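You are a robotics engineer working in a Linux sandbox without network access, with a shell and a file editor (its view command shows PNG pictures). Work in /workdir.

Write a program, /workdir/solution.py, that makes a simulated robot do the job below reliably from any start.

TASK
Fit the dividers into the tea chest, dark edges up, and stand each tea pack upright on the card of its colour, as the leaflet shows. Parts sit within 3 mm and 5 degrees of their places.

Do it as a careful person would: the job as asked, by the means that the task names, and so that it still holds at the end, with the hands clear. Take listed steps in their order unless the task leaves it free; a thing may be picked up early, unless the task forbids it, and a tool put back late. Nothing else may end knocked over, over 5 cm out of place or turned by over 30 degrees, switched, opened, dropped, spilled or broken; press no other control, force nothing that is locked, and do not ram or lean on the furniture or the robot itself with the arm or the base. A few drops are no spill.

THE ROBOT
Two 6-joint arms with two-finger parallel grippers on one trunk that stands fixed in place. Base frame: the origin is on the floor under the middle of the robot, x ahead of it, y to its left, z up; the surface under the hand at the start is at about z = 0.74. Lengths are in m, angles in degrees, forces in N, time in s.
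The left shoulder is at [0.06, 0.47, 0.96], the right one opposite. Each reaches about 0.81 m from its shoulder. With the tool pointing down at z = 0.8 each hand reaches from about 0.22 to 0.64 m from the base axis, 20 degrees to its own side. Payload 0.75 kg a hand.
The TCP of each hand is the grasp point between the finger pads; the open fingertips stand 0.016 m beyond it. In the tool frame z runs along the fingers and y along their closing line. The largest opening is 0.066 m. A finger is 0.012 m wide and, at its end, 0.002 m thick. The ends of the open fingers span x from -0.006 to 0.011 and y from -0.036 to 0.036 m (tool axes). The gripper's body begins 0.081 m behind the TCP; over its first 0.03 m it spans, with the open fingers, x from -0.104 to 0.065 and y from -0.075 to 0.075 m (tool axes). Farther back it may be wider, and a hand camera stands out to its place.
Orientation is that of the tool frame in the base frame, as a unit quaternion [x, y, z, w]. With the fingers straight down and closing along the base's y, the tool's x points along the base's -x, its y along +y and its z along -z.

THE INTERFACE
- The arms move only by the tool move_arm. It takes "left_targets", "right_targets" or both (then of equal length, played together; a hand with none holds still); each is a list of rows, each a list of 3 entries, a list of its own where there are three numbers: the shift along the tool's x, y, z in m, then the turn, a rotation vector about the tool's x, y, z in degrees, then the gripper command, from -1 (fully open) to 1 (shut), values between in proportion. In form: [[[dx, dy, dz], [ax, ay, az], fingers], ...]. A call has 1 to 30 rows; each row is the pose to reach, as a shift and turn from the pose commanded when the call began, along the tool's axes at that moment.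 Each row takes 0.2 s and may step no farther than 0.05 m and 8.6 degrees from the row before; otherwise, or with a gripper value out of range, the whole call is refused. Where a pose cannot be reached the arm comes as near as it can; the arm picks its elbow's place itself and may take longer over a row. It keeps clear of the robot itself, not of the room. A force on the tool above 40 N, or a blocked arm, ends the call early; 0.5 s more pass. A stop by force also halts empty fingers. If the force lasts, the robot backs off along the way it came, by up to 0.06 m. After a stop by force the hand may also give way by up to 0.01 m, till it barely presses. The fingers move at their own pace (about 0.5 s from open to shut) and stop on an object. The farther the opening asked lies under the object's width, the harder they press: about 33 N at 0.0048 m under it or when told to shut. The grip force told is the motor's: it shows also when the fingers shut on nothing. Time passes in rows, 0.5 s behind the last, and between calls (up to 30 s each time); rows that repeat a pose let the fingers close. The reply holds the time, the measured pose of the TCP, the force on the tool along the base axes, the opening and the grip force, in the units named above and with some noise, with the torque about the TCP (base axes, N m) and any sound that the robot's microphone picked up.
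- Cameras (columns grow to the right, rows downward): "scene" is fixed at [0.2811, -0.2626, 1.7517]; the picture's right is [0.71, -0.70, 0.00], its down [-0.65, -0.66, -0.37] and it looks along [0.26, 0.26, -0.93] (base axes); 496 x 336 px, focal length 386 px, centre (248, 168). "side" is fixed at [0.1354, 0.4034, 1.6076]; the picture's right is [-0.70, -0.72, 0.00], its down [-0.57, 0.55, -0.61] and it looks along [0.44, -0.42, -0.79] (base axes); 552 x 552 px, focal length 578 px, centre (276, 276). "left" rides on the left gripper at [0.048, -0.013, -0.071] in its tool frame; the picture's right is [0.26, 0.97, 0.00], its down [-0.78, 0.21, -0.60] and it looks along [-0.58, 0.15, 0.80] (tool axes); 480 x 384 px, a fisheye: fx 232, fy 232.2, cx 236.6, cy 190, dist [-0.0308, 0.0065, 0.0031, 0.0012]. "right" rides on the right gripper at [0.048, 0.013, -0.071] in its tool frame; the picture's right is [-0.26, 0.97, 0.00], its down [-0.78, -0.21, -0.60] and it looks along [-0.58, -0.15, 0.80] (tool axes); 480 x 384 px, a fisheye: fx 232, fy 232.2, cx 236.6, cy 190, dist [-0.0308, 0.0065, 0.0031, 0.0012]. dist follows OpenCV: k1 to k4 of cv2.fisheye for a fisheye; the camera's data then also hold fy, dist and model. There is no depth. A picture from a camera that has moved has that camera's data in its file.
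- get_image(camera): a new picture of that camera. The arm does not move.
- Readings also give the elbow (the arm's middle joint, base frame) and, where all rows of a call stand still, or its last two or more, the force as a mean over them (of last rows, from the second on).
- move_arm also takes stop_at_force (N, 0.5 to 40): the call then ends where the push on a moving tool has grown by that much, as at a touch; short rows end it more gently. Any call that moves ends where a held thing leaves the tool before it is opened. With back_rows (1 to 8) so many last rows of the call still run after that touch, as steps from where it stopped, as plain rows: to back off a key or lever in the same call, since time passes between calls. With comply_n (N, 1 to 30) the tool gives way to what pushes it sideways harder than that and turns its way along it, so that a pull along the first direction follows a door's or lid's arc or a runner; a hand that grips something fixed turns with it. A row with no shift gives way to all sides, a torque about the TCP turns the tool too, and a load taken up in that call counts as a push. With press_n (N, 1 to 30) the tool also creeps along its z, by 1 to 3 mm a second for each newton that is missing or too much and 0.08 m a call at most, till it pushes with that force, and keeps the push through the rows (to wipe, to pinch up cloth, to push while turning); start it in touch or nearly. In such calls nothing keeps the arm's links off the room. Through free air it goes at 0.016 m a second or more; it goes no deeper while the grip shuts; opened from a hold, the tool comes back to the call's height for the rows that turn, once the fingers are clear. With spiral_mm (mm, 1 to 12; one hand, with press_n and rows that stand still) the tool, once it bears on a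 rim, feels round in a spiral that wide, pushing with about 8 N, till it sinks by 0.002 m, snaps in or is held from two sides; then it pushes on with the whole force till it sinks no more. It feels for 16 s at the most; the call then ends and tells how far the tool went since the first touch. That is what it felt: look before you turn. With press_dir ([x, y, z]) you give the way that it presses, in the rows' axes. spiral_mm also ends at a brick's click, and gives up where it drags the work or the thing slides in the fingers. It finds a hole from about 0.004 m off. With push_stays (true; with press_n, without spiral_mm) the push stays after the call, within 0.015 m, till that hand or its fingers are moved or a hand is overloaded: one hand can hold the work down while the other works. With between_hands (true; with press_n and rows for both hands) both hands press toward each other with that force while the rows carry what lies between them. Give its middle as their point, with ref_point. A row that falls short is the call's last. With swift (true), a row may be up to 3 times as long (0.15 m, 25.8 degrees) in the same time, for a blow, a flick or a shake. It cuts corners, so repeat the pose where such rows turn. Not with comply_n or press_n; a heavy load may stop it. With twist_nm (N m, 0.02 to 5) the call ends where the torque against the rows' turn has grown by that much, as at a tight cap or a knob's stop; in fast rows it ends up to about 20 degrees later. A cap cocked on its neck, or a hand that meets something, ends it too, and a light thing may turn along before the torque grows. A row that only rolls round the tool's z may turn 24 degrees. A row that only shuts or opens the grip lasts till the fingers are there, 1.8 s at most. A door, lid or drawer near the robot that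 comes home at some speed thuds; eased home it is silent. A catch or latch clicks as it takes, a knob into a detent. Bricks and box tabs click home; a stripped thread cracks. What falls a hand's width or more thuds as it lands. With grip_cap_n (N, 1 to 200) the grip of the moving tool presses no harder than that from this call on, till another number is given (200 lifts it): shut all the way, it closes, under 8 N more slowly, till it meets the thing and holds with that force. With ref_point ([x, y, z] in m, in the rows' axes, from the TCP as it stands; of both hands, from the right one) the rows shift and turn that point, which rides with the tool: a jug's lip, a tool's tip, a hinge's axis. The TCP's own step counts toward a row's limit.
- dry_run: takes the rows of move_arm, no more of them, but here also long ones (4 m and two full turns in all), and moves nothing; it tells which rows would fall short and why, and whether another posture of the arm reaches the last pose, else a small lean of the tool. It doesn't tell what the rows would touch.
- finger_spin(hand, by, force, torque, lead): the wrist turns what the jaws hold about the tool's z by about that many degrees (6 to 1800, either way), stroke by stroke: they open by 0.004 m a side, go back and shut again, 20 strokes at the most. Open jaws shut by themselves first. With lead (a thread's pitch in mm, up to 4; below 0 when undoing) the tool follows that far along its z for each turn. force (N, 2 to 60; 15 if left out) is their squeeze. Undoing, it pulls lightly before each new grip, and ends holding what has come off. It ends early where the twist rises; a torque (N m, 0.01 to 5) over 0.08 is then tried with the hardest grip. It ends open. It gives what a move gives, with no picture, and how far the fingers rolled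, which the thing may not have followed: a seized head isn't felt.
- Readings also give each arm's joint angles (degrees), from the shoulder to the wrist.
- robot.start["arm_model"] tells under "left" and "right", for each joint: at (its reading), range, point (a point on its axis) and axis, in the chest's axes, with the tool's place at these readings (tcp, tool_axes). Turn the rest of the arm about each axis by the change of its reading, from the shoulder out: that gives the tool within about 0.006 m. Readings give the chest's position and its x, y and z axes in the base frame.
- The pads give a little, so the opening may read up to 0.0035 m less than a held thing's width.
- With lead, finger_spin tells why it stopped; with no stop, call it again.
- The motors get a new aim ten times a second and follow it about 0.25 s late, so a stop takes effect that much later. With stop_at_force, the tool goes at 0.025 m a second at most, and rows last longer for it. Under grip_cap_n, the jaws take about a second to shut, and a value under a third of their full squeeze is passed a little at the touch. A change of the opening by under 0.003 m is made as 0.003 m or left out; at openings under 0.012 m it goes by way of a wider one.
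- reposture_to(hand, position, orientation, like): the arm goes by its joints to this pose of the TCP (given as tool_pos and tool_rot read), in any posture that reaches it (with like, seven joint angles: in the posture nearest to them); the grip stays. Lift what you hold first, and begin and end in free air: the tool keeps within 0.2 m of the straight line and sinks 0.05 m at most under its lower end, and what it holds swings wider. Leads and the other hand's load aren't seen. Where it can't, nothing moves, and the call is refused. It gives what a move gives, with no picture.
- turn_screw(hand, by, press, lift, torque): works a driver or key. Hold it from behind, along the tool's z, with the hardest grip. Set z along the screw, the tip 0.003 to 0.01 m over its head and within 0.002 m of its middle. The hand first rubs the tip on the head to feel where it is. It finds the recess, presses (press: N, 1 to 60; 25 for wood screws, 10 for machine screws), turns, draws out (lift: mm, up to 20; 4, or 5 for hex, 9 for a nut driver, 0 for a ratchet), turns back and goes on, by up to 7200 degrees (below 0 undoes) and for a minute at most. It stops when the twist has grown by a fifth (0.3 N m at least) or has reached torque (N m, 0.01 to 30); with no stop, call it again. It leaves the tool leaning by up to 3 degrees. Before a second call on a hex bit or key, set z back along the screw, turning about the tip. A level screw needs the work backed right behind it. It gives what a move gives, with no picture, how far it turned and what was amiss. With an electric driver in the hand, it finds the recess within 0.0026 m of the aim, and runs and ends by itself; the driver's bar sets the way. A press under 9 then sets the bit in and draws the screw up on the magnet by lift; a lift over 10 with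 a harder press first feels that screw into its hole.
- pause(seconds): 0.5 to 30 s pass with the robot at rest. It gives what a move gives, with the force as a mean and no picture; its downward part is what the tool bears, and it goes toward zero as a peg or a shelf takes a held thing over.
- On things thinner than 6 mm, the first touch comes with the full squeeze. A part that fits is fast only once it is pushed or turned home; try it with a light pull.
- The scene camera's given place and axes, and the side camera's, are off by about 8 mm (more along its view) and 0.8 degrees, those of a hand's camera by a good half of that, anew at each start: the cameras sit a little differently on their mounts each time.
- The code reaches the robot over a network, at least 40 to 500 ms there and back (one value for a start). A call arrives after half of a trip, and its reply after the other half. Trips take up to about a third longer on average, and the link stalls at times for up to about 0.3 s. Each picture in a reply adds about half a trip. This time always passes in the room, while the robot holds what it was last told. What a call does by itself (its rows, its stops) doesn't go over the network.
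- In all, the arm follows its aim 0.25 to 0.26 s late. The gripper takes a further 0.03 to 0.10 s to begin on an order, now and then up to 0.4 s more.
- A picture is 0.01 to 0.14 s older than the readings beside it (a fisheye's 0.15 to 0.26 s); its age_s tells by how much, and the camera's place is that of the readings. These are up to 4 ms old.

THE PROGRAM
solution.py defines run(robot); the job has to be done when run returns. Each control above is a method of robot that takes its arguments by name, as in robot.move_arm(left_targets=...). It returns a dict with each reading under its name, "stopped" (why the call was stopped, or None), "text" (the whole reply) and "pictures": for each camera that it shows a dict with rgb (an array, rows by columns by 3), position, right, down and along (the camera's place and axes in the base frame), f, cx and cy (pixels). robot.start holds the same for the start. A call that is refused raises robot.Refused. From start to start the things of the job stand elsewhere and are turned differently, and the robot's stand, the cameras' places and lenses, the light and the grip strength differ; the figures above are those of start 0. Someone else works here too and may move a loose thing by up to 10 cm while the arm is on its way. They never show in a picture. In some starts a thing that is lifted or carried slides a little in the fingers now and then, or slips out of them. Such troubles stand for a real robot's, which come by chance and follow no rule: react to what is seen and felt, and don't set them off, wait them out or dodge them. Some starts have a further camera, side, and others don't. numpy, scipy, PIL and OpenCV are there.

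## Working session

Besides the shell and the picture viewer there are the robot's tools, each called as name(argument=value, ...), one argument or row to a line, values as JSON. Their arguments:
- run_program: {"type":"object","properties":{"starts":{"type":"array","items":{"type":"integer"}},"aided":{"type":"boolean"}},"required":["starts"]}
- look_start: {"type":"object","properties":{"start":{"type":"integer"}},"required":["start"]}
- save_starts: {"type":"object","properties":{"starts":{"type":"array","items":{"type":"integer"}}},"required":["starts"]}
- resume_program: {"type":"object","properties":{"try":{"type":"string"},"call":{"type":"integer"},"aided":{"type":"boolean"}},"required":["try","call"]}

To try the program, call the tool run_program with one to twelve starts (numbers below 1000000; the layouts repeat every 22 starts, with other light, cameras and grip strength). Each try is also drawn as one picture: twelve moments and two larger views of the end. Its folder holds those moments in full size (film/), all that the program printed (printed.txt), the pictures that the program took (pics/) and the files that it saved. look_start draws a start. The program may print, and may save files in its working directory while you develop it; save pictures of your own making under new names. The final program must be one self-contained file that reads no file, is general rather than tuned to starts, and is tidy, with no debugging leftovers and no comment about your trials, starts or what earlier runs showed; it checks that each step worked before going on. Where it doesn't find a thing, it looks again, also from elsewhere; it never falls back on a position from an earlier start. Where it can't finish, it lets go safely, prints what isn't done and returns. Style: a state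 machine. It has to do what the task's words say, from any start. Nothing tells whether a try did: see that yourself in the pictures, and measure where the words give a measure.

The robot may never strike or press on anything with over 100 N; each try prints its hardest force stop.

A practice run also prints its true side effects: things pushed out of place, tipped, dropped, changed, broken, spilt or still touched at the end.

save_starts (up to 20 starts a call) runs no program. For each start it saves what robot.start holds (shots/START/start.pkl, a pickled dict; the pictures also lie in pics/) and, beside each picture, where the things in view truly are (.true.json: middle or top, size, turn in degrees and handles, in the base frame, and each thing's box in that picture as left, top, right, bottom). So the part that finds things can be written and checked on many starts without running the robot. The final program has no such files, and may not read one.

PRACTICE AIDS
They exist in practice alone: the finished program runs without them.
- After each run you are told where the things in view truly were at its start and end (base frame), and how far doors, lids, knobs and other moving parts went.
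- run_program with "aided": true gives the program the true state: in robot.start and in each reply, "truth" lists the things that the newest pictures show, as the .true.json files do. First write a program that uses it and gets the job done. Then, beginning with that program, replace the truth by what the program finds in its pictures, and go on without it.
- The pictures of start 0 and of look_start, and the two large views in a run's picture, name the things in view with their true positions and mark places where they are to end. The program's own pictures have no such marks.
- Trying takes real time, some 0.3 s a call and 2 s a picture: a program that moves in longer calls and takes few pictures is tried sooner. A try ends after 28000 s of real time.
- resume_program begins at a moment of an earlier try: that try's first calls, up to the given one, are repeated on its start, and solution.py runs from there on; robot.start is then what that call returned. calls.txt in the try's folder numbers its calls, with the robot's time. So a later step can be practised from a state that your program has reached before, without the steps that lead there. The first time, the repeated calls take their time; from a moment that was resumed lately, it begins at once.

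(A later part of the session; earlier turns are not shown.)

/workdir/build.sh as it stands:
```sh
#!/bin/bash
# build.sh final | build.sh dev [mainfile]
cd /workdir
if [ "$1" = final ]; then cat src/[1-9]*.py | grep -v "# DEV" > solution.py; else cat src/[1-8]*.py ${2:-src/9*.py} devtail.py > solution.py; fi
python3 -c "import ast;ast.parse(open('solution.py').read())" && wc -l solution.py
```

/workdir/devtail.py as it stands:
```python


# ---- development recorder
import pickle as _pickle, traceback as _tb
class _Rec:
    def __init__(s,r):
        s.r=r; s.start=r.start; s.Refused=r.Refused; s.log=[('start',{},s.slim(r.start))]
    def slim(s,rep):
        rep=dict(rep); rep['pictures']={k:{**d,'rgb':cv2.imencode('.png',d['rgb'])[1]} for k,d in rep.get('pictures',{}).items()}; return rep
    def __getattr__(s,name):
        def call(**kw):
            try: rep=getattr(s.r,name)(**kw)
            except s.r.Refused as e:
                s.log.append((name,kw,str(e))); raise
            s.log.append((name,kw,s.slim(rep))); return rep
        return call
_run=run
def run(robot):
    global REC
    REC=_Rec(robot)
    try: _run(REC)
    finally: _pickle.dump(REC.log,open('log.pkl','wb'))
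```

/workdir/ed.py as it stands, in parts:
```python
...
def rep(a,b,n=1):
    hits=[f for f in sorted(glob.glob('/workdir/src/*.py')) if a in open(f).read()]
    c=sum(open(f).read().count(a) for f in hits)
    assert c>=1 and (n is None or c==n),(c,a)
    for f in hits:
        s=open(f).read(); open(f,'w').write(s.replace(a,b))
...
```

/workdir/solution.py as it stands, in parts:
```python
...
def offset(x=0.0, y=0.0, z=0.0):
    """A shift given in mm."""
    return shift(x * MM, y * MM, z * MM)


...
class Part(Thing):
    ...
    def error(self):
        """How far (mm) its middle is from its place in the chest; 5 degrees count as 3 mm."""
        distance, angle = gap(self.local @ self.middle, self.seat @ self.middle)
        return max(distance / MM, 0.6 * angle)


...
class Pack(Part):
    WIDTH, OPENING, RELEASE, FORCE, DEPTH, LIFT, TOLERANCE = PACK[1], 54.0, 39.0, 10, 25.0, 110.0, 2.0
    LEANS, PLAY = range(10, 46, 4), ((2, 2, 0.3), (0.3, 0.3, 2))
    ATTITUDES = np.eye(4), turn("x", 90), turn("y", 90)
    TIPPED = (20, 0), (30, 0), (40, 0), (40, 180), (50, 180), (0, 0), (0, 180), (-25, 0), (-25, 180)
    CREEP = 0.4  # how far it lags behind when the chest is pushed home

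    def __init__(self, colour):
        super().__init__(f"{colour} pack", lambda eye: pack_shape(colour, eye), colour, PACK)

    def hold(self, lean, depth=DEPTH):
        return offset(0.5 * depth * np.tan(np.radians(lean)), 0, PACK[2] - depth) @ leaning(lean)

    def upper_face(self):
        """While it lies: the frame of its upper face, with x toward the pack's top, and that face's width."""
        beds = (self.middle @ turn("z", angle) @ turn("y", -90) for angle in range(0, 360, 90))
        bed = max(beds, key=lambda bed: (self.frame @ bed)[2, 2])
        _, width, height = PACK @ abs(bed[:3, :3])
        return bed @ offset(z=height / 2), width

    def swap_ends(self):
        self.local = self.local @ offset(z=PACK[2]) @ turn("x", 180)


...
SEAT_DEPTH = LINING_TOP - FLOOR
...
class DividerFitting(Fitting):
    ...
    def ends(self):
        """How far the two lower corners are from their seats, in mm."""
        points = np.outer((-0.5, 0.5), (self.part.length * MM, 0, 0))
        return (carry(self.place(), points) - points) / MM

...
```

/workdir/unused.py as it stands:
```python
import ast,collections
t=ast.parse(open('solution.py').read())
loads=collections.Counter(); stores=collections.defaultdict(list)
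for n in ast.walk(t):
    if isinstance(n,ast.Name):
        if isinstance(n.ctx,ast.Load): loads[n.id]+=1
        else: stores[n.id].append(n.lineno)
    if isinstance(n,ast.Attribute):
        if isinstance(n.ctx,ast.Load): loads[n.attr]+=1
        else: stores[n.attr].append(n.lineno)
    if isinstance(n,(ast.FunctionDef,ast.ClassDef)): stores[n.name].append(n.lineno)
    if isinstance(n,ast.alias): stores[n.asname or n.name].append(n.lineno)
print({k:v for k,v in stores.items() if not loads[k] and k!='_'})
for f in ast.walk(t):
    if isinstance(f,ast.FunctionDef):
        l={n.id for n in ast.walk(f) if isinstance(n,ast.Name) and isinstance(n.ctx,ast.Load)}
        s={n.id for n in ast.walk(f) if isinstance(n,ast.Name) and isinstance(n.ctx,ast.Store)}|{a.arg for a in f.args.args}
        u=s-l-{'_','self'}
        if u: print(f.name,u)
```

```bash
cd /workdir && cat src/60_skills.py
```

```text
# ---------------------------------------------------------------- handling

CLEAR, HIGH = TABLE + 0.13, TABLE + 0.21  # to cross the bench without a pack, and with one
NEAREST_X, WORK_X = 0.19, 0.325
SEAT_DEPTH = LINING_TOP - FLOOR
STANDING_ROOM = (0.26, 0.62, -0.46, -0.02)
# The way (x, y, z, roll) round a pack that fills the whole opening: one finger goes down first and shoves it along.
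STRADDLE = ((-3, 5, 12, 12), (-3, 5, -8, 12), (-3, -2, -8, 12), (-3, -9, -8, 0), (15, -10, -22, 0))


def ease(arm, *targets):
    """The least slack of the joints at these poses; more than a few degrees is worth nothing."""
    return min(7.0, *map(arm.linkage.slack, targets))


def within_reach(arm, target):
    """The target, kept off the robot's body and shifted to or from the shoulder if the joints need some slack."""
    target = shift(max(0.0, NEAREST_X - target[0, 3])) @ target
    way = unit(arm.linkage.shoulder[:2] - target[:2, 3])
    drawn = (shift(*pull * MM * way) @ target for pull in sorted(range(248, -80, -8), key=abs))
    return next((frame for frame in drawn if arm.linkage.slack(frame) >= 4), target)


def lifted(arm, frame, height):
    return within_reach(arm, shift(z=max(0.0, height - frame[2, 3])) @ frame)


def lift_clear(arm, height=CLEAR, pace=12.0):
    arm.move(lifted(arm, arm.frame, height), pace=pace)


def travel(arm, target, height=CLEAR, pace=40.0):
    """Go to the target, crossing the bench at this height or above and turning the way that suits the joints."""
    start, end = lifted(arm, arm.frame, height), lifted(arm, target, height)
    middle = arm.linkage.forward((arm.angles + arm.linkage.solve(end, arm.linkage.zero)) / 2)[0]
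    middle[:3, 3] = (start + end)[:3, 3] / 2
    turning = [within_reach(arm, middle)] if gap(start, end)[1] > 45 else []
    arm.move(start, *turning, end, target, pace=pace)


def park(arm):
    """Take the hand out of the way to its own side, in two stages if the robot finds no way in one."""
    place = shift(0.22, arm.sign * 0.62, 1.0) @ DOWN
    try:
        arm.swing(place)
    except arm.robot.Refused:
        travel(arm, shift(0.12, -arm.sign * 0.15) @ place)
        arm.swing(place)


def hover(world, arm, thing, hold, height):
    """Go above a thing and find it from there; returns that view."""
    travel(arm, within_reach(arm, offset(z=height) @ thing.frame @ hold))
    view = arm.look()
    world.find(view, thing)
    return view


def shut(arm, thing, width, force):
    arm.grip(0.0, force)
    if abs(arm.width - width) > 4.5:
        raise Setback(f"the fingers missed the {thing.name}")


def descend(world, arm, thing, hold, width, force, height):
    """Come down on a thing, looking at the height (mm) and at the bottom, and shut the fingers on it."""
    for level, tolerance in (offset(z=height), 3.0), (np.eye(4), 2.0):
        arm.settle(level @ thing.frame @ hold, tolerance - 0.7)
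        world.find(arm.look(), thing)
        if arm.miss(level @ thing.frame @ hold) > 15:
            raise Setback(f"the {thing.name} has moved")
        arm.settle(level @ thing.frame @ hold, tolerance)
    if arm.miss(thing.frame @ hold) > 5:
        raise Setback(f"the fingers do not get round the {thing.name}")
    shut(arm, thing, width, force)


def grasp(world, arm, thing, hold, width, opening, force, heights):
    arm.opening = opening
    hover(world, arm, thing, hold, heights[0])
    descend(world, arm, thing, hold, width, force, heights[1])


def choose_hold(world, arm, part):
    """The best way to hold an upright part, which is the same from either end."""
    def merit(choice):
        frame, hold = choice
        targets = [offset(z=height) @ place @ hold
                   for place in (frame, world.chest.frame @ part.seat) for height in (0, 55)]
        cramp = min(0.0, world.room(part, frame @ hold, part.OPENING) - 1)
        return ease(arm, *targets) + 2 * cramp - gap(frame, part.frame)[1] / 45

    part.frame, hold = max(product([part.frame, part.frame @ turn("z", 180)], map(part.hold, part.LEANS)), key=merit)
    return hold


def easiest_hold(arm, part, frame, depth=16.0):
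    holds = (part.hold(lean, depth) for lean in part.LEANS)
    return max(holds, key=lambda hold: ease(arm, frame @ hold, offset(z=55) @ frame @ hold))


def pick(world, arm, part):
    """Take an upright part and lift it clear of its neighbours."""
    arm.opening = part.OPENING
    for _ in range(3):
        hold = choose_hold(world, arm, part)
        expected = part.frame
        hover(world, arm, part, hold, part.DEPTH + 55)
        if np.less(gap(expected, part.frame), (0.012, 12)).all():
            break
    descend(world, arm, part, hold, part.WIDTH, part.FORCE, part.DEPTH + 12)
    part.origin = part.frame
    part.ride(arm)
    arm.move(offset(z=25) @ arm.frame, within_reach(arm, offset(z=part.LIFT) @ arm.frame), pace=12.0)


def pick_flat(world, arm, divider, attempt):
    """Take a divider that has fallen on its face, in another way at each attempt."""
    def merit(hold):
        tool = offset(z=4) @ divider.frame @ hold
        return ease(arm, tool, offset(z=45) @ tool) + 2 * min(5.0, world.room(divider, tool, opening))

    opening = DIVIDER_TOP + 9
    hold = sorted(divider.flat_holds(), key=merit, reverse=True)[2 * attempt]
    grasp(world, arm, divider, hold, DIVIDER_TOP, opening, divider.FORCE, (70, 25))
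    divider.origin = divider.frame
    divider.ride(arm)
    lift_clear(arm)


def hand_over(world, left, right, divider):
    """The right hand takes, by its faces, a divider that the left one holds across its height."""
    if inverse(divider.local)[0, 3] < 0:
        divider.local = divider.local @ turn("z", 180)
    if divider.length == LONG:
        divider.seat = offset(z=FLOOR) @ turn("z", 90)
    held, hold = inverse(divider.local), easiest_hold(right, divider, world.chest.frame @ divider.seat, divider.DEPTH)
    meetings = (shift(WORK_X, 0, CLEAR + 0.1) @ turn("xyz", angles) @ turn("z", flip) for flip, *angles
                in product((0, 180), (30, 45, 60), (-20, 0, 20), range(-60, 61, 20)))
    meeting = max(meetings, key=lambda frame: min(left.linkage.slack(frame @ held), right.linkage.slack(frame @ hold)))
    travel(left, meeting @ held, meeting[2, 3], pace=25.0)
    try:
        right.opening = divider.OPENING
        travel(right, divider.frame @ offset(z=70) @ hold)
        for height in (35, 0):
            world.find(right.look(), divider)
            right.settle(divider.frame @ offset(z=height) @ hold)
        shut(right, divider, divider.WIDTH, divider.FORCE)
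        divider.ride(right)
    finally:
        free = left if divider.carrier is right else right
        free.grip(FULL_OPENING)
        free.move(free.frame @ offset(z=-70), pace=12.0)
        park(free)


def end_view(arm, face):
    """The pose from which the hand sees that end of a lying pack to which the x of its upper face points."""
    place = shift(*face[:2, 3], max(CLEAR - 0.02, face[2, 3] + 0.03)) @ turn("z", heading(face) + 180)
    tools = (place @ offset(2 * lean - 120) @ leaning(lean) for lean in (20, 5, -10))
    return max(tools, key=lambda tool: ease(arm, tool))


def find_top(world, arm, pack):
    """Tell the ends of a lying pack apart, the nearer one first: only its top bears lettering."""
    if carry(inverse(pack.frame), arm.linkage.shoulder)[2] < 0:
        pack.swap_ends()
    for _ in range(2):
        travel(arm, within_reach(arm, end_view(arm, pack.frame @ pack.upper_face()[0])), CLEAR + 0.05)
        view = arm.look()
        world.find(view, pack)
        lettering = world.lettering(view, pack)
        print("lettering", pack.name, lettering)  # DEV
        if lettering is None or lettering < 0.11:
            pack.swap_ends()
        if lettering is not None:
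            return
    raise Setback(f"the ends of the {pack.name} are hidden")


def pick_toppled(world, arm, pack, attempt):
    """Take a lying pack, if possible with the wrist tipped toward its top, in another way at each attempt."""
    def hold(grip, x=15, y=0, z=-22, roll=0):
        (lean, spin), side = grip
        pivot = offset(0, side * FULL_OPENING / 2)
        rolled = offset(x, side * y, z) @ pivot @ turn("x", -side * roll) @ inverse(pivot)
        return face @ rolled @ turn("y", lean) @ turn("z", spin) @ leaning(0)

    def merit(grip):
        tools = [pack.frame @ hold(grip, *step) for step in path]
        room = min(8.0, *(world.room(pack, tool, arm.opening) for tool in tools))
        slack, lean = ease(arm, *tools, offset(z=120) @ tools[-1]), grip[0][0]
        return (slack > 1) * (slack + 2 * room + lean / 20 - 5 * (lean <= 0))

    arm.opening = FULL_OPENING
    find_top(world, arm, pack)
    face, width = pack.upper_face()
    tight = width > pack.OPENING
    arm.opening, path = (FULL_OPENING, STRADDLE) if tight else (pack.OPENING, [()])
    grips = [grip for grip in product(pack.TIPPED, (-1, 1) if tight else (1,)) if merit(grip) > 0]
    if not grips:
        raise Setback(f"the {pack.name} cannot be taken where it lies")
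    grip = sorted(grips, key=merit, reverse=True)[attempt % len(grips)]
    print("grip", grip, merit(grip))  # DEV
    hover(world, arm, pack, hold(grip), 75)
    if tight:
        arm.settle(pack.frame @ hold(grip, *path[0]), 1.5)
        world.find(arm.look(), pack)
        arm.move(*(pack.frame @ hold(grip, *step) for step in path), pace=3.0, free=False)
        shut(arm, pack, width, 2 * pack.FORCE)  # from a lighter grip, opening would be too small a change
        pack.frame = arm.frame @ inverse(hold(grip))
    else:
        descend(world, arm, pack, hold(grip), width, pack.FORCE, 35)
    pack.origin = pack.frame
    pack.ride(arm)
    lift_clear(arm, CLEAR + 0.05)


def set_aside(world, arm, pack):
    """Stand a pack that is held sideways on a free spot; if the hold is too steep for that, lay it there handily."""
    def free(spot):
        return np.min(world.surroundings(pack, spot).distance(patch(50, 50, 8))) > 4 * MM

    def handy(spot):
        """Whether the next hold can be taken there."""
        if upright:
            return ease(arm, *(shift(*spot[:3, 3]) @ offset(z=height) @ pack.hold(22) for height in (0, 55))) > 5
        tool, viewpoint = spot @ offset(15, 0, 12) @ turn("y", 35) @ leaning(0), end_view(arm, spot)
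        return (viewpoint[0, 3] > NEAREST_X and ease(arm, tool, offset(z=55) @ tool, viewpoint) > 5
                and world.room(pack, tool, FULL_OPENING) > 6)

    def merit(spot):
        tool = spot @ attitude @ inverse(pack.local)
        room = min(20.0, world.room(pack, tool, FULL_OPENING))
        return ease(arm, tool, offset(z=120) @ tool) + room - gap(tool, arm.frame)[1] / 45

    world.find(arm.look(), pack)
    upright, (face, width) = pack.local[2, 2] < -0.2, pack.upper_face()
    attitude = np.eye(4) if upright else offset(z=PACK[:2].sum() - width) @ inverse(face)
    spots = filter(free, (shift(*point) for point in grid(STANDING_ROOM, pack.level, 0.04).reshape(-1, 3)))
    spots = filter(handy, (spot @ turn("z", yaw) for spot in spots for yaw in range(0, 360, 30)))
    spot = max(spots, key=merit, default=None)
    if spot is None:
        raise Setback(f"there is no room to put the {pack.name} down")
    print("stand", upright, spot[:3, 3].round(2), heading(spot), merit(spot))  # DEV
    put_down(arm, pack, spot @ attitude)


def put_down(arm, part, frame):
    target = frame @ inverse(part.local)
    travel(arm, within_reach(arm, offset(z=50) @ target), HIGH, pace=25.0)
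    arm.settle(offset(z=15) @ target)
    arm.move(target, pace=4.0, free=False)
    part.ride(None)
    part.astray = True
    release(arm, arm.width + 12, 60)


def release(arm, opening, rise):
    arm.grip(opening)
    arm.rise(rise, pace=8.0)


def drag(world, arm, thing, goal):
    """Slide a thing that is held by its wall to the goal."""
    target = goal @ inverse(thing.standing()) @ arm.frame
    aim = target
    for _ in range(3):
        if np.linalg.norm((target - arm.frame)[:2, 3]) > 5 * MM:
            arm.move(aim, pace=10.0, free=False)
            aim = shift(*np.clip((target - arm.frame)[:2, 3], -0.025, 0.025)) @ aim
    thing.frame = shift(*(arm.frame - target)[:2, 3]) @ goal
    arm.relax()
    release(arm, 30.0, 70)
    world.locate(arm.look(), thing)


def push(arm, chest, home):
    """Push the chest home with both fingertips. It runs the way that it points, so it is steered."""
    start = chest.standing()
    way = carry(inverse(home), start[:3, 3])
    bearing = np.clip(np.degrees(np.arctan2(-way[1], max(-0.9 * way[0], 0.02))), -20, 20)
    fingers = offset(-CHEST_X - 3, 0, 45)
    arm.settle(within_reach(arm, start @ offset(-10, 0, 25) @ fingers @ leaning(20)), 3)
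    arm.move(within_reach(arm, start @ offset(-10) @ fingers @ leaning(20)), pace=8.0)
    path = [home @ shift(*share * way) @ turn("z", bearing) @ offset(10) @ fingers @ leaning(lean)
            for share, lean in ((0.8, 23), (0.0, 35))]
    arm.move(*(within_reach(arm, target) for target in path), pace=8.0, free=False)
    chest.frame = arm.frame @ inverse(fingers @ leaning(35))
    arm.move(offset(-10) @ arm.frame, offset(-30, 0, 80) @ arm.frame, pace=10.0, free=False)


class Fitting:
    """A part in a hand on its way into its seat; poses are the part's, measured from that seat."""

    def __init__(self, world, arm, part):
        self.world, self.arm, self.part = world, arm, part

    def tool(self, place):
        return self.world.chest.frame @ self.part.seat @ place @ inverse(self.part.local)

    def place(self):
        return inverse(self.world.chest.frame @ self.part.seat) @ self.part.frame

    def look(self):
        if self.arm.width < self.part.WIDTH - 5:
            raise Setback(f"the {self.part.name} has slipped out")
        view = self.arm.look()
        self.world.locate_held(view, self.part)
        self.world.follow_chest(view)

    def settle(self, place, tolerance, point=(0, 0, 0)):
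        self.arm.settle(self.tool(place), tolerance, carry(self.part.local, point), pace=6.0)

    def feel(self, *places, pace=2.0):
        self.arm.move(*map(self.tool, places), pace=pace, free=False)

    def stir(self, top, bottom, radius):
        """Go down in small circles, so that edges that meet slip past each other."""
        angles = np.radians(np.arange(0, 720, 45))
        self.feel(*(offset(radius * np.cos(angle), radius * np.sin(angle), height)
                    for angle, height in zip(angles, np.linspace(top, bottom, len(angles)))), offset(z=bottom))

    def let_go(self):
        self.part.carrier, self.part.local = self.world.chest, self.part.seat
        release(self.arm, self.part.RELEASE, 60)

    def take_again(self):
        arm, part = self.arm, self.part
        hold = easiest_hold(arm, part, part.frame)
        grasp(self.world, arm, part, hold, part.WIDTH, part.RELEASE + 3, part.FORCE, (55, 22))
        part.ride(arm)


class DividerFitting(Fitting):
    """One lower corner goes into its slot first; then the divider swings down into the other."""

    ENTRY = SEAT_DEPTH - 10

    def cornered(self, x, y, z, lift, swing=0.0):
        """The near lower corner at x, y, z, the far one higher by lift and aside by swing (mm)."""
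        half = self.part.length / 2
        pitch, yaw = np.degrees(np.arcsin(np.array([lift, swing]) / self.part.length))
        return offset(x - half, y, z) @ turn("z", yaw) @ turn("y", -pitch) @ offset(half)

    def ends(self):
        """How far the two lower corners are from their seats, in mm."""
        points = np.outer((-0.5, 0.5), (self.part.length * MM, 0, 0))
        return (carry(self.place(), points) - points) / MM

    def run(self):
        above = self.cornered(10, 0, SEAT_DEPTH + 20, 32)
        travel(self.arm, self.tool(above), CLEAR, pace=25.0)
        self.look()
        self.settle(above, 2.0)
        self.enter_near_slot()
        self.enter_far_slot()
        self.feel(offset(z=self.ENTRY - 8), offset(z=14), pace=3.0)
        self.finish()

    def enter_near_slot(self):
        """Press the corner to the lining and sweep it across the slot; the slot's floor shows how far it reaches."""
        for sweep, leeway in (1.5, 3.3), (3.0, 4.0), (4.5, 8.0):
            self.settle(self.cornered(10, 0, self.ENTRY, 32), 1.0, (-self.part.length / 2 * MM, 0, 0))
            path = ((3, 0), (1, sweep), (0, -sweep), (0.5 - sweep, sweep / 2), (0.5 - sweep, 0))
            self.feel(*(self.cornered(x, y, self.ENTRY, 32) for x, y in path))
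            self.look()
            x, y, _ = self.ends()[0]
            if x < leeway and abs(y) < 2:
                self.part.local = self.part.local @ offset(min(0.0, 2.0 - x))
                return
        raise Setback(f"the {self.part.name} does not enter its first slot")

    def enter_far_slot(self):
        """Sweep the hidden corner down across its slot. If it rides on the rim, the near one sinks well below it."""
        path = (0, 14, 0), (0, 8, 0), (0, 6, 1), (0, 4, -1), (0, 2, 1.5), (0, 0, -1.5), (2, 0, 0), (6, 0, 0)
        for sweep in (2.0, 3.0, 4.0):
            self.feel(*(self.cornered(-1 - sweep, 0, self.ENTRY - sink, lift, way * sweep) for sink, lift, way in path))
            self.look()
            (_, _, near), (_, aside, far) = self.ends()
            if far < min(SEAT_DEPTH - 4, near + 12) and abs(aside) < 2.5:
                return
        raise Setback(f"the {self.part.name} does not enter its second slot")

    def finish(self):
        """Push the divider home, stirring where it catches; the last millimetres are checked once it is let go."""
        for radius, leeway in (0.0, 2), (1.5, 5), (2.5, 8), (3.5, 11):
            height = self.ends()[:, 2].mean()
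            if radius or height > 19:
                self.stir(height - 3, height - 10, max(radius, 1.5))
            if self.ends()[:, 2].mean() < 19:
                self.feel(offset(z=-4), pace=3.0)
            with suppress(Setback):  # down here the hand's shadow may hide it
                self.look()
            if self.ends()[:, 2].mean() < leeway:
                return self.arm.relax()
        raise Setback(f"the {self.part.name} does not go home")


class PackFitting(Fitting):
    """A pack goes straight down. It drifts a little as the fingers open, so it is aimed off by that much."""

    AIM = offset(0.7, -0.4)

    def look(self):
        super().look()
        if self.part.tilt() > self.part.ASKEW:
            raise Setback(f"the {self.part.name} has swung round in the fingers")

    def run(self):
        above = offset(-8, -8, PACK[2] + 14)
        travel(self.arm, within_reach(self.arm, self.tool(above)), HIGH, pace=25.0)
        self.look()
        self.arm.settle(within_reach(self.arm, self.tool(above)), 12.0)
        self.enter()
        self.finish()

    def enter(self):
        """Go below the rim. A pack that catches on an edge tips in the fingers, toward the side where there is room."""
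        aim = np.zeros(2)
        for _ in range(4):
            self.settle(offset(*aim, SEAT_DEPTH + 9), 1.5)
            self.look()
            self.settle(offset(*aim, SEAT_DEPTH + 7), 1.2)
            self.feel(offset(*aim, SEAT_DEPTH - 12), pace=4.0)
            if self.place()[2, 3] > (SEAT_DEPTH - 5) * MM:
                self.stir(SEAT_DEPTH - 3, SEAT_DEPTH - 12, 2.5)
            self.look()
            height, tilt = gap(self.place(), np.eye(4))
            if height / MM + tilt < SEAT_DEPTH - 5:
                return
            aim = np.clip(aim + 25 * self.place()[:2, 2], -3, 3)
        raise Setback(f"the {self.part.name} does not enter its compartment")

    def finish(self):
        """Lower the pack till it nearly stands, or till the fingers fill the gap to a neighbour."""
        height = 2.0
        if any(pack.carrier is self.world.chest and gap(pack.seat, self.part.seat)[0] < 1.1 * PITCH * MM
               for pack in self.world.packs):
            height = max(height, PACK[2] - carry(inverse(self.part.local), FINGER_WAIST)[2] / MM)
        self.feel(offset(z=height + 3), pace=5.0)
        for _ in range(3):
            self.look()
            self.settle(self.AIM @ offset(z=height), 0.8)
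            if np.linalg.norm((self.place() - self.AIM)[:2, 3]) < 1.2 * MM:
                return
```

```bash
cd /workdir && cat src/90_job.py
```

```text
# ---------------------------------------------------------------- the job

def clearance(chest, tray):
    """The gap (mm) between the chest and a tray at these poses."""
    border = carry(inverse(tray) @ chest, patch(CHEST_X + 1, CHEST_Y + 1, 0, 2))[:, :2] / MM
    beyond = abs(border) - (TRAY_X - 20, TRAY_Y - 20)
    return (np.linalg.norm(np.maximum(beyond, 0), axis=1) + np.minimum(beyond.max(1), 0)).min() - 20


class Job:
    """The state machine: each state does one step, checks it, and returns the next state."""

    TRIES = 4
    ROUND_CHEST = (-160, 20, 120, 0, 5), (-150, 180, 150, 55, 0), (-70, 70, 220, 40, 15), (-20, 120, 140, 90, 10)
    ROUND_LOST_THING = (40, 0, 190, 20, -5), (-70, -50, 180, 0, 10), (-10, 100, 180, 70, 5)
    ELSEWHERE = (0, 0, 0), (10, 50, -40), (10, -70, 20), (0, 0, 100)

    def __init__(self, robot):
        self.robot, self.world = robot, World()
        self.left, self.right = Arm(robot, "left"), Arm(robot, "right")
        self.arm, self.part, self.sequel, self.rim = None, None, None, None
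        self.homes, self.failures, self.adjustments = {}, Counter(), Counter()
        self.agenda = [self.survey, self.bring_tray, self.bring_chest, self.fit_long_divider, self.fit_short_dividers,
                       self.return_tray, self.fit_packs, self.inspect, self.fit_packs, self.return_chest, self.finish]

    def run(self):
        state = self.agenda[0]
        while state is not None:
            try:
                state = state()
            except (Setback, self.robot.Refused) as setback:
                print(f"{state.__name__}: {setback}")
                state = self.after_setback(state)

    def step_done(self):
        self.agenda.pop(0)
        self.part = None
        return self.agenda[0]

    def after_setback(self, state):
        self.failures[state, self.part] += 1
        if state in (self.give_up, self.finish):
            return self.report
        return self.back_off if self.failures[state, self.part] < self.TRIES else self.give_up

    def use(self, arm):
        if self.arm not in (arm, None):
            lift_clear(self.arm, CLEAR + 0.06, 30.0)
            park(self.arm)
        self.arm = arm
        return arm

    def view(self, frame, x, y, z, yaw, lean):
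        """Look with the hand in use from this place near the frame; y and yaw count toward that arm's side."""
        arm = self.arm
        if not self.holding():
            arm.opening = FULL_OPENING
        place = offset(x, arm.sign * y, z) @ turn("z", -arm.sign * yaw) @ leaning(lean)
        travel(arm, within_reach(arm, frame @ place))
        return arm.look()

    # ------------------------------------------------------------ getting ready

    def survey(self):
        """Find things roughly; each new attempt looks with other cameras and from other places."""
        if self.arm is None:
            park(self.left)
            park(self.right)
        self.use(None)
        attempt = self.failures[self.survey, None] + self.failures[self.calibrate, None]
        fixed = [] if attempt % 2 else ["scene", "side"][:attempt + 1]
        views = [View(self.robot.get_image(camera=camera)["pictures"][camera])
                 for camera in fixed if camera in self.robot.start["pictures"]]
        for arm, y, yaw in ((self.left, 30, 20), (self.right, 150, 0)) if attempt else ():
            self.use(arm)
            views.append(self.view(shift(np.mean(BENCH[:2]), 0, TABLE), -50, y, 420 - 20 * attempt, yaw, 0))
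        self.world.survey(views)
        return self.calibrate

    def calibrate(self):
        """Measure both arms against the chest, read its cards, and look at each tray from above."""
        world, views, sightings, overviews = self.world, [], [], []
        rough = world.chest.frame
        for arm, things in ((self.right, [*world.packs, world.tea_tray]),
                            (self.left, [world.holder, world.divider_tray])):
            travel(self.use(arm), shift(0.33, arm.sign * 0.25, 0.92) @ turn("z", -arm.sign * 60) @ DOWN)
            arm.find_mount()
            for place in self.ROUND_CHEST:
                view = self.view(world.chest.standing(), *place)
                world.locate(view, world.chest, rough=True)
                sightings.append((arm, arm.angles, inverse(arm.frame) @ world.chest.frame))
                views.append((view, world.chest.frame))
            overviews.append((arm, self.view(things[-1].standing(), -40, 0, 240, 0, 0), arm.angles - arm.bias, things))
        world.read_cards(views)
        world.chest.frame = find_biases((self.left, self.right), sightings)
        for arm, view, angles, things in overviews:
            view.place = arm.linkage.forward(angles + arm.bias)[0] @ arm.mount
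            for thing in things:
                thing.frame = shift(*(world.chest.frame - rough)[:2, 3]) @ thing.frame
            for thing in things:
                with suppress(Setback):
                    world.locate(view, thing)
                thing.frame = thing.standing()
        return self.step_done()

    def slide(self, thing, hold, width, goal):
        grasp(self.world, self.arm, thing, hold, width, width + 21, 200, (75, 28))
        drag(self.world, self.arm, thing, goal)
        if gap(thing.standing(), goal)[0] > 0.03:
            raise Setback(f"the {thing.name} did not slide all the way")

    def bring_tray(self):
        """Draw the dividers' tray closer if the long divider is out of reach."""
        world, holder, long = self.world, self.world.holder, self.world.dividers[0]
        tool = offset(z=70) @ long.frame @ long.hold(5)
        pull = (within_reach(self.left, tool) - tool)[:2, 3]
        world.divider_tray.ride(holder)
        if pull.any():
            self.rim = (world.divider_tray.local @ offset(2 - TRAY_X, 0, TRAY_FLOOR + 1)
                        @ turn("y", -8) @ turn("z", -90) @ leaning(0))
            self.homes.setdefault(holder, holder.standing())
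            self.use(self.left)
            self.slide(holder, self.rim, 4.0, shift(*(pull + 0.02 * unit(pull))) @ holder.standing())
        return self.step_done()

    def bring_chest(self):
        """Draw the chest to where both hands reach all of it."""
        world, chest = self.world, self.world.chest

        def merit(frame):
            slack = min(self.left.linkage.slack(frame @ offset(-PITCH / 2, -PITCH, 40) @ leaning(20)),
                        self.right.linkage.slack(frame @ offset(ROW, 1.5 * PITCH, 140) @ leaning(25)))
            return slack + min(0, *(clearance(frame, tray.frame) - 15 for tray in (world.tea_tray, world.divider_tray)))

        self.homes.setdefault(chest, chest.standing())
        goal = max((shift(WORK_X, y, TABLE) @ turn("z", 3) for y in np.arange(-0.08, 0.08, 0.005)), key=merit)
        arm = self.use(self.left if chest.frame[1, 3] > 0 else self.right)
        wall = (offset((WALL + LINING) / 2 - CHEST_X, arm.sign * 13, CHEST_TOP - 18)
                @ turn("y", -8) @ turn("z", -90 * arm.sign))
        hold = max((wall @ leaning(lean) for lean in (5, 15, 25, 35)),
                   key=lambda hold: ease(arm, chest.frame @ hold, goal @ hold))
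        self.slide(chest, hold, WALL + LINING, goal)
        return self.step_done()

    # ------------------------------------------------------------ the parts

    def next_of(self, parts):
        """Go on with the next of these parts; one that lies away from the chest waits till its neighbours are gone."""
        def waits(part):
            return part.lying() and gap(part.frame, self.world.chest.frame)[0] > 0.17

        self.part = min((part for part in parts if not part.checked), key=waits, default=None)
        if self.part is None:
            return self.step_done()
        if self.part.carrier is self.world.chest:
            return self.check_part
        if self.part.lying():
            return self.pick_fallen_divider if self.part in self.world.dividers else self.pick_fallen_pack
        return self.pick_part

    def fit_long_divider(self):
        return self.next_of(self.world.dividers[:1])

    def fit_short_dividers(self):
        return self.next_of(self.world.dividers[1:])

    def fit_packs(self):
        return self.next_of(self.world.packs)

    def pick_part(self):
        self.sequel = self.fit_part
        pick(self.world, self.use(self.left if self.part in self.world.dividers else self.right), self.part)
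        return self.sequel

    def pick_fallen_divider(self):
        self.sequel = self.change_hands
        pick_flat(self.world, self.use(self.left), self.part, self.failures[self.pick_fallen_divider, self.part])
        return self.sequel

    def change_hands(self):
        hand_over(self.world, self.left, self.right, self.part)
        self.arm, self.sequel = self.right, self.fit_part
        return self.sequel

    def pick_fallen_pack(self):
        self.sequel = self.put_pack_down
        pick_toppled(self.world, self.use(self.right), self.part, self.failures[self.pick_fallen_pack, self.part])
        return self.sequel

    def put_pack_down(self):
        set_aside(self.world, self.arm, self.part)
        raise Setback(f"the {self.part.name} was put down for a new hold")

    def put_divider_down(self):
        put_down(self.arm, self.part, self.beside_chest())
        return self.pick_part

    def fit_part(self):
        fitting = (DividerFitting if self.part in self.world.dividers else PackFitting)(self.world, self.arm, self.part)
        fitting.run()
        fitting.let_go()
        return self.check_part

    def check_part(self):
        part, arm = self.part, self.arm
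        arm.opening = FULL_OPENING
        view = hover(self.world, arm, part, easiest_hold(arm, part, part.frame), 55)
        if part.error() > (part.TOLERANCE if self.adjustments[part] < 3 else 3.0):
            return self.adjust_part
        if part in self.world.dividers:
            part.local = part.seat
        elif part.astray and (self.world.lettering(view, part) or 1.0) < 0.2:
            raise Setback(f"the {part.name} stands on its head")
        part.checked = True
        return self.agenda[0]

    def adjust_part(self):
        """Take a part that is in the chest by its top, and centre it or push it home."""
        world, arm, part = self.world, self.arm, self.part
        self.adjustments[part] += 1
        self.sequel = self.fit_part
        if self.adjustments[part] > 6:
            raise Setback(f"the {part.name} stays {part.error():.1f} mm off")
        fitting = (DividerFitting if part in world.dividers else PackFitting)(world, arm, part)
        fitting.take_again()
        fitting.finish()
        fitting.let_go()
        return self.check_part

    def inspect(self):
        """Have the packs checked once more, as one may have been nudged while its neighbour went in."""
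        for pack in self.world.packs:
            pack.checked = False
        return self.step_done()

    # ------------------------------------------------------------ setbacks

    def holding(self):
        return self.part is not None and self.part.carrier is self.arm and self.arm.width > self.part.WIDTH - 5

    def beside_chest(self):
        side = self.arm.sign
        return self.world.chest.standing() @ offset(15 - CHEST_X, side * 2.1 * CHEST_Y) @ turn("z", -90 * side)

    def back_off(self):
        """Get the hand clear."""
        arm, part = self.arm, self.part
        if arm is None:
            return self.agenda[0]
        arm.relax()
        if self.holding():
            if self.sequel == self.fit_part and (part.tilt() > part.ASKEW or self.failures[self.fit_part, part] == 2):
                self.sequel = self.put_pack_down if part in self.world.packs else self.put_divider_down
            lift_clear(arm, TABLE + (part.size[2] + 85) * MM)
        else:
            if part is not None and part.carrier is arm:
                part.ride(None)
            arm.grip(max(arm.opening, arm.width + 8))
            lift_clear(arm)
        return self.get_bearings

    def get_bearings(self):
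        """Look for the chest or the holder if it was missed, each time from another side; then pick the job up."""
        place = self.ROUND_LOST_THING[(1 + self.failures[self.get_bearings, self.part]) % 3]
        for thing in self.world.chest, self.world.holder:
            if thing.lost:
                self.world.locate(self.view(offset(z=40) @ thing.standing(), *place), thing)
        if self.holding():
            return self.sequel
        return self.agenda[0] if self.part is None else self.seek_part

    def seek_part(self):
        """Look for the part from three sides; each new attempt looks from elsewhere and farther around."""
        attempt = self.failures[self.seek_part, self.part]
        spot = shift(*self.part.frame[:2, 3], TABLE) @ offset(*self.ELSEWHERE[attempt])
        views = [self.view(spot, *place) for place in self.ROUND_LOST_THING]
        self.world.seek(views, self.part, 0.16 + 0.05 * attempt)
        return self.agenda[0]

    def give_up(self):
        """Put down what is held and go on to tidying up."""
        arm, held, self.part = self.arm, self.holding() and self.part, None
        self.agenda = [step for step in self.agenda[1:] if step in (self.return_tray, self.return_chest, self.finish)]
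        if held:
            reached = ease(arm, held.origin @ inverse(held.local)) > 0
            with suppress(Setback):
                put_down(arm, held, held.origin if reached else self.beside_chest())
        if arm is not None:
            arm.grip(max(arm.opening, arm.width + 8))
            lift_clear(arm)
        return self.agenda[0]

    # ------------------------------------------------------------ tidying up

    def return_tray(self):
        holder = self.world.holder
        if holder in self.homes:
            self.use(self.left)
            self.slide(holder, self.rim, 4.0, self.homes[holder])
            del self.homes[holder]
        return self.step_done()

    def return_chest(self):
        chest = self.world.chest
        if chest in self.homes:
            self.use(self.left if self.homes[chest][1, 3] > -0.01 else self.right)
            self.world.locate(self.view(chest.standing(), -CHEST_X - 20, 0, 140, 0, 15), chest)
            if np.less(gap(chest.standing(), self.homes[chest]), (0.035, 27)).all():
                del self.homes[chest]
            elif self.adjustments[chest] < 3:
                return self.push_chest
        return self.step_done()

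    def push_chest(self):
        chest = self.world.chest
        self.adjustments[chest] += 1
        push(self.arm, chest, self.homes[chest])
        return self.return_chest

    def finish(self):
        self.use(None)
        return self.report

    def report(self):
        for part in self.world.dividers + self.world.packs:
            if not part.checked:
                print(f"Not done: the {part.name} is not in its place.")
        for thing in self.homes:
            print(f"Not done: the {thing.name} is not back where it stood.")


def run(robot):
    Job(robot).run()
```

```bash
cd /workdir && cat ed.py && cat farstats.py && cat trall.sh && ls runs | tail -15 && ls /tmp/*.txt 2>/dev/null | head -30
```

```text
import glob
def rep(a,b,n=1):
    hits=[f for f in sorted(glob.glob('/workdir/src/*.py')) if a in open(f).read()]
    c=sum(open(f).read().count(a) for f in hits)
    assert c>=1 and (n is None or c==n),(c,a)
    for f in hits:
        s=open(f).read(); open(f,'w').write(s.replace(a,b))
def between(a,b,new):
    """replace from the start of a up to (not including) b"""
    hits=[f for f in sorted(glob.glob('/workdir/src/*.py')) if a in open(f).read()]; assert len(hits)==1,(hits,a)
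    s=open(hits[0]).read(); assert s.count(a)==1,a; i=s.index(a); j=len(s) if b is None else s.index(b,i+1); open(hits[0],'w').write(s[:i]+new+s[j:])
import re,sys,glob,numpy as np
np.set_printoptions(suppress=True,precision=1,linewidth=220)
rows=[]
for f in sys.argv[1:]:
    st=None; cur=None
    for l in open(f):
        m=re.search(r'STATE fit_part (\w+) divider',l)
        if m: cur={'f':f,'n':m[1],'run':[],'enter_near_slot':[],'enter_far_slot':[],'finish':[]}; rows.append(cur)
        elif 'STATE' in l: cur=None
        m=re.search(r'> (\w+)',l)
        if m: st=m[1]
        m=re.search(r'SEEN \[([^\]]*)\]',l)
        if m and cur and st in cur: cur[st].append(np.array(m[1].split(),float))
ok=[r for r in rows if len(r['enter_far_slot'])==1 and r['finish'] and r['finish'][0][[2,5]].max()<12]
A=np.array([r['enter_far_slot'][0] for r in ok]); print(len(rows),'clean',len(ok)); print(np.percentile(A,[0,2,10,50,90,98,100],axis=0))
print('diff',np.percentile(A[:,5]-A[:,2],[0,2,10,50,90,98,100]))
for r in rows:
    if not any(r is o for o in ok):
        print(r['f'],r['n'])
        for k in('enter_near_slot','enter_far_slot','finish'): print('    ',k[:9],*r[k])
#!/bin/bash
# trall.sh NNN: trace all tries of a run, two at a time
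cd /workdir; ls runs | grep "^$1" | OMP_NUM_THREADS=1 OPENBLAS_NUM_THREADS=1 xargs -P2 -n1 python3 trace.py > /dev/null
057_start144
057_start146
057_start34
058_start101
058_start102
058_start109
058_start118
058_start124
058_start133
058_start137
058_start140
058_start144
058_start146
058_start65
058_start99
/tmp/hd_out.txt
/tmp/letters.txt
/tmp/pr136.txt
/tmp/pr137.txt
/tmp/pr138.txt
/tmp/pr139.txt
/tmp/pr140.txt
/tmp/pr141.txt
/tmp/pr142.txt
/tmp/pr143.txt
/tmp/pr144.txt
/tmp/pr145.txt
/tmp/pr147.txt
/tmp/seek_a.txt
/tmp/seek_b.txt
/tmp/seek_new.txt
/tmp/sv.txt
```

```bash
cd /workdir && ls runs/058_start102; python3 farstats.py runs/058*/trace.txt
```

```text
calls.txt
film
film.png
log.pkl
pics
printed.txt
solution.py
trace.txt
48 clean 45
[[-2.9 -0.9 26.9 -2.9 -0.8 26.4]
 [-2.2 -0.8 28.1 -2.3 -0.8 27.3]
 [-2.  -0.6 28.9 -2.  -0.7 29.1]
 [-1.3  0.3 31.1 -1.3  0.5 30.7]
 [-0.   0.7 32.8 -0.   1.1 32.7]
 [ 0.5  0.9 33.5  0.5  1.5 35.2]
 [ 0.7  1.  36.3  0.7  1.5 36.4]]
diff [-5.6 -4.8 -2.7  0.3  1.8  3.8  8.1]
runs/058_start102/trace.txt long
     enter_nea [ 0.5 -0.7 37.7 -2.6 -1.6 71.7]
     enter_far [-2.6  0.  31.5 -2.6  1.4 33.3]
     finish [-2.1  0.4 25.3 -2.1  1.3 25.7] [-1.3  0.6 14.7 -1.3  0.6 12.7] [-1.8  0.4  2.1 -1.9  1.  -5.3]
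runs/058_start124/trace.txt long
     enter_nea [ 3.3 -0.2 36.8  0.2 -0.9 71. ]
     enter_far [-3.4 -0.5 32.8 -3.5  0.4 30.5]
     finish [-2.1  0.  18.8 -2.1  0.6 19.8] [-2.   0.1  3.4 -2.1  0.4 -1.8]
runs/058_start99/trace.txt long
     enter_nea [ 3.1  1.5 41.5  1.4  0.4 66.6]
     enter_far [ 4.  -0.4 19.9  2.1  1.4 47.1] [-1.1 -0.2 29.  -1.2 -0.4 33.1]
     finish [-0.8 -0.1  3.  -0.9  0.5 -2. ]
```

```bash
cd /workdir && cat > /tmp/p.py <<'EOF'
from ed import *
rep('''            (_, _, near), (_, aside, far) = self.ends()
            if far < min(SEAT_DEPTH - 4, near + 12) and abs(aside) < 2.5:
                return
''','''            (x, _, near), (_, aside, far) = self.ends()
            if far < min(SEAT_DEPTH - 4, near + 12) and abs(aside) < 2.5:
                self.part.local = self.part.local @ offset(max(0.0, -1.0 - x))
                return
''')
rep('AIM = offset(0.7, -0.4)','AIM = offset(0.85, -0.2)')
rep('10, 25.0, 110.0, 2.0','10, 25.0, 110.0, 1.75')
rep('if part.error() > (part.TOLERANCE if self.adjustments[part] < 3 else 3.0):','if part.error() > (part.TOLERANCE if self.adjustments[part] < 3 else 2.8):')
EOF
python3 - < /tmp/p.py; python3 unused.py; ./build.sh final; awk 'length>120' solution.py; grep -n "DEV\|print" solution.py; cp solution.py final_v4.py; cp -r src src_v10
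```

```text
{'_tb': [1928], '__getattr__': [1934], 'dev': [1083]}
holder_shape {'eye'}
tray_shape {'eye'}
slide_toll {'slide'}
slim {'s'}
1920 solution.py
1619:                print(f"{state.__name__}: {setback}")
1914:                print(f"Not done: the {part.name} is not in its place.")
1916:            print(f"Not done: the {thing.name} is not back where it stood.")
```

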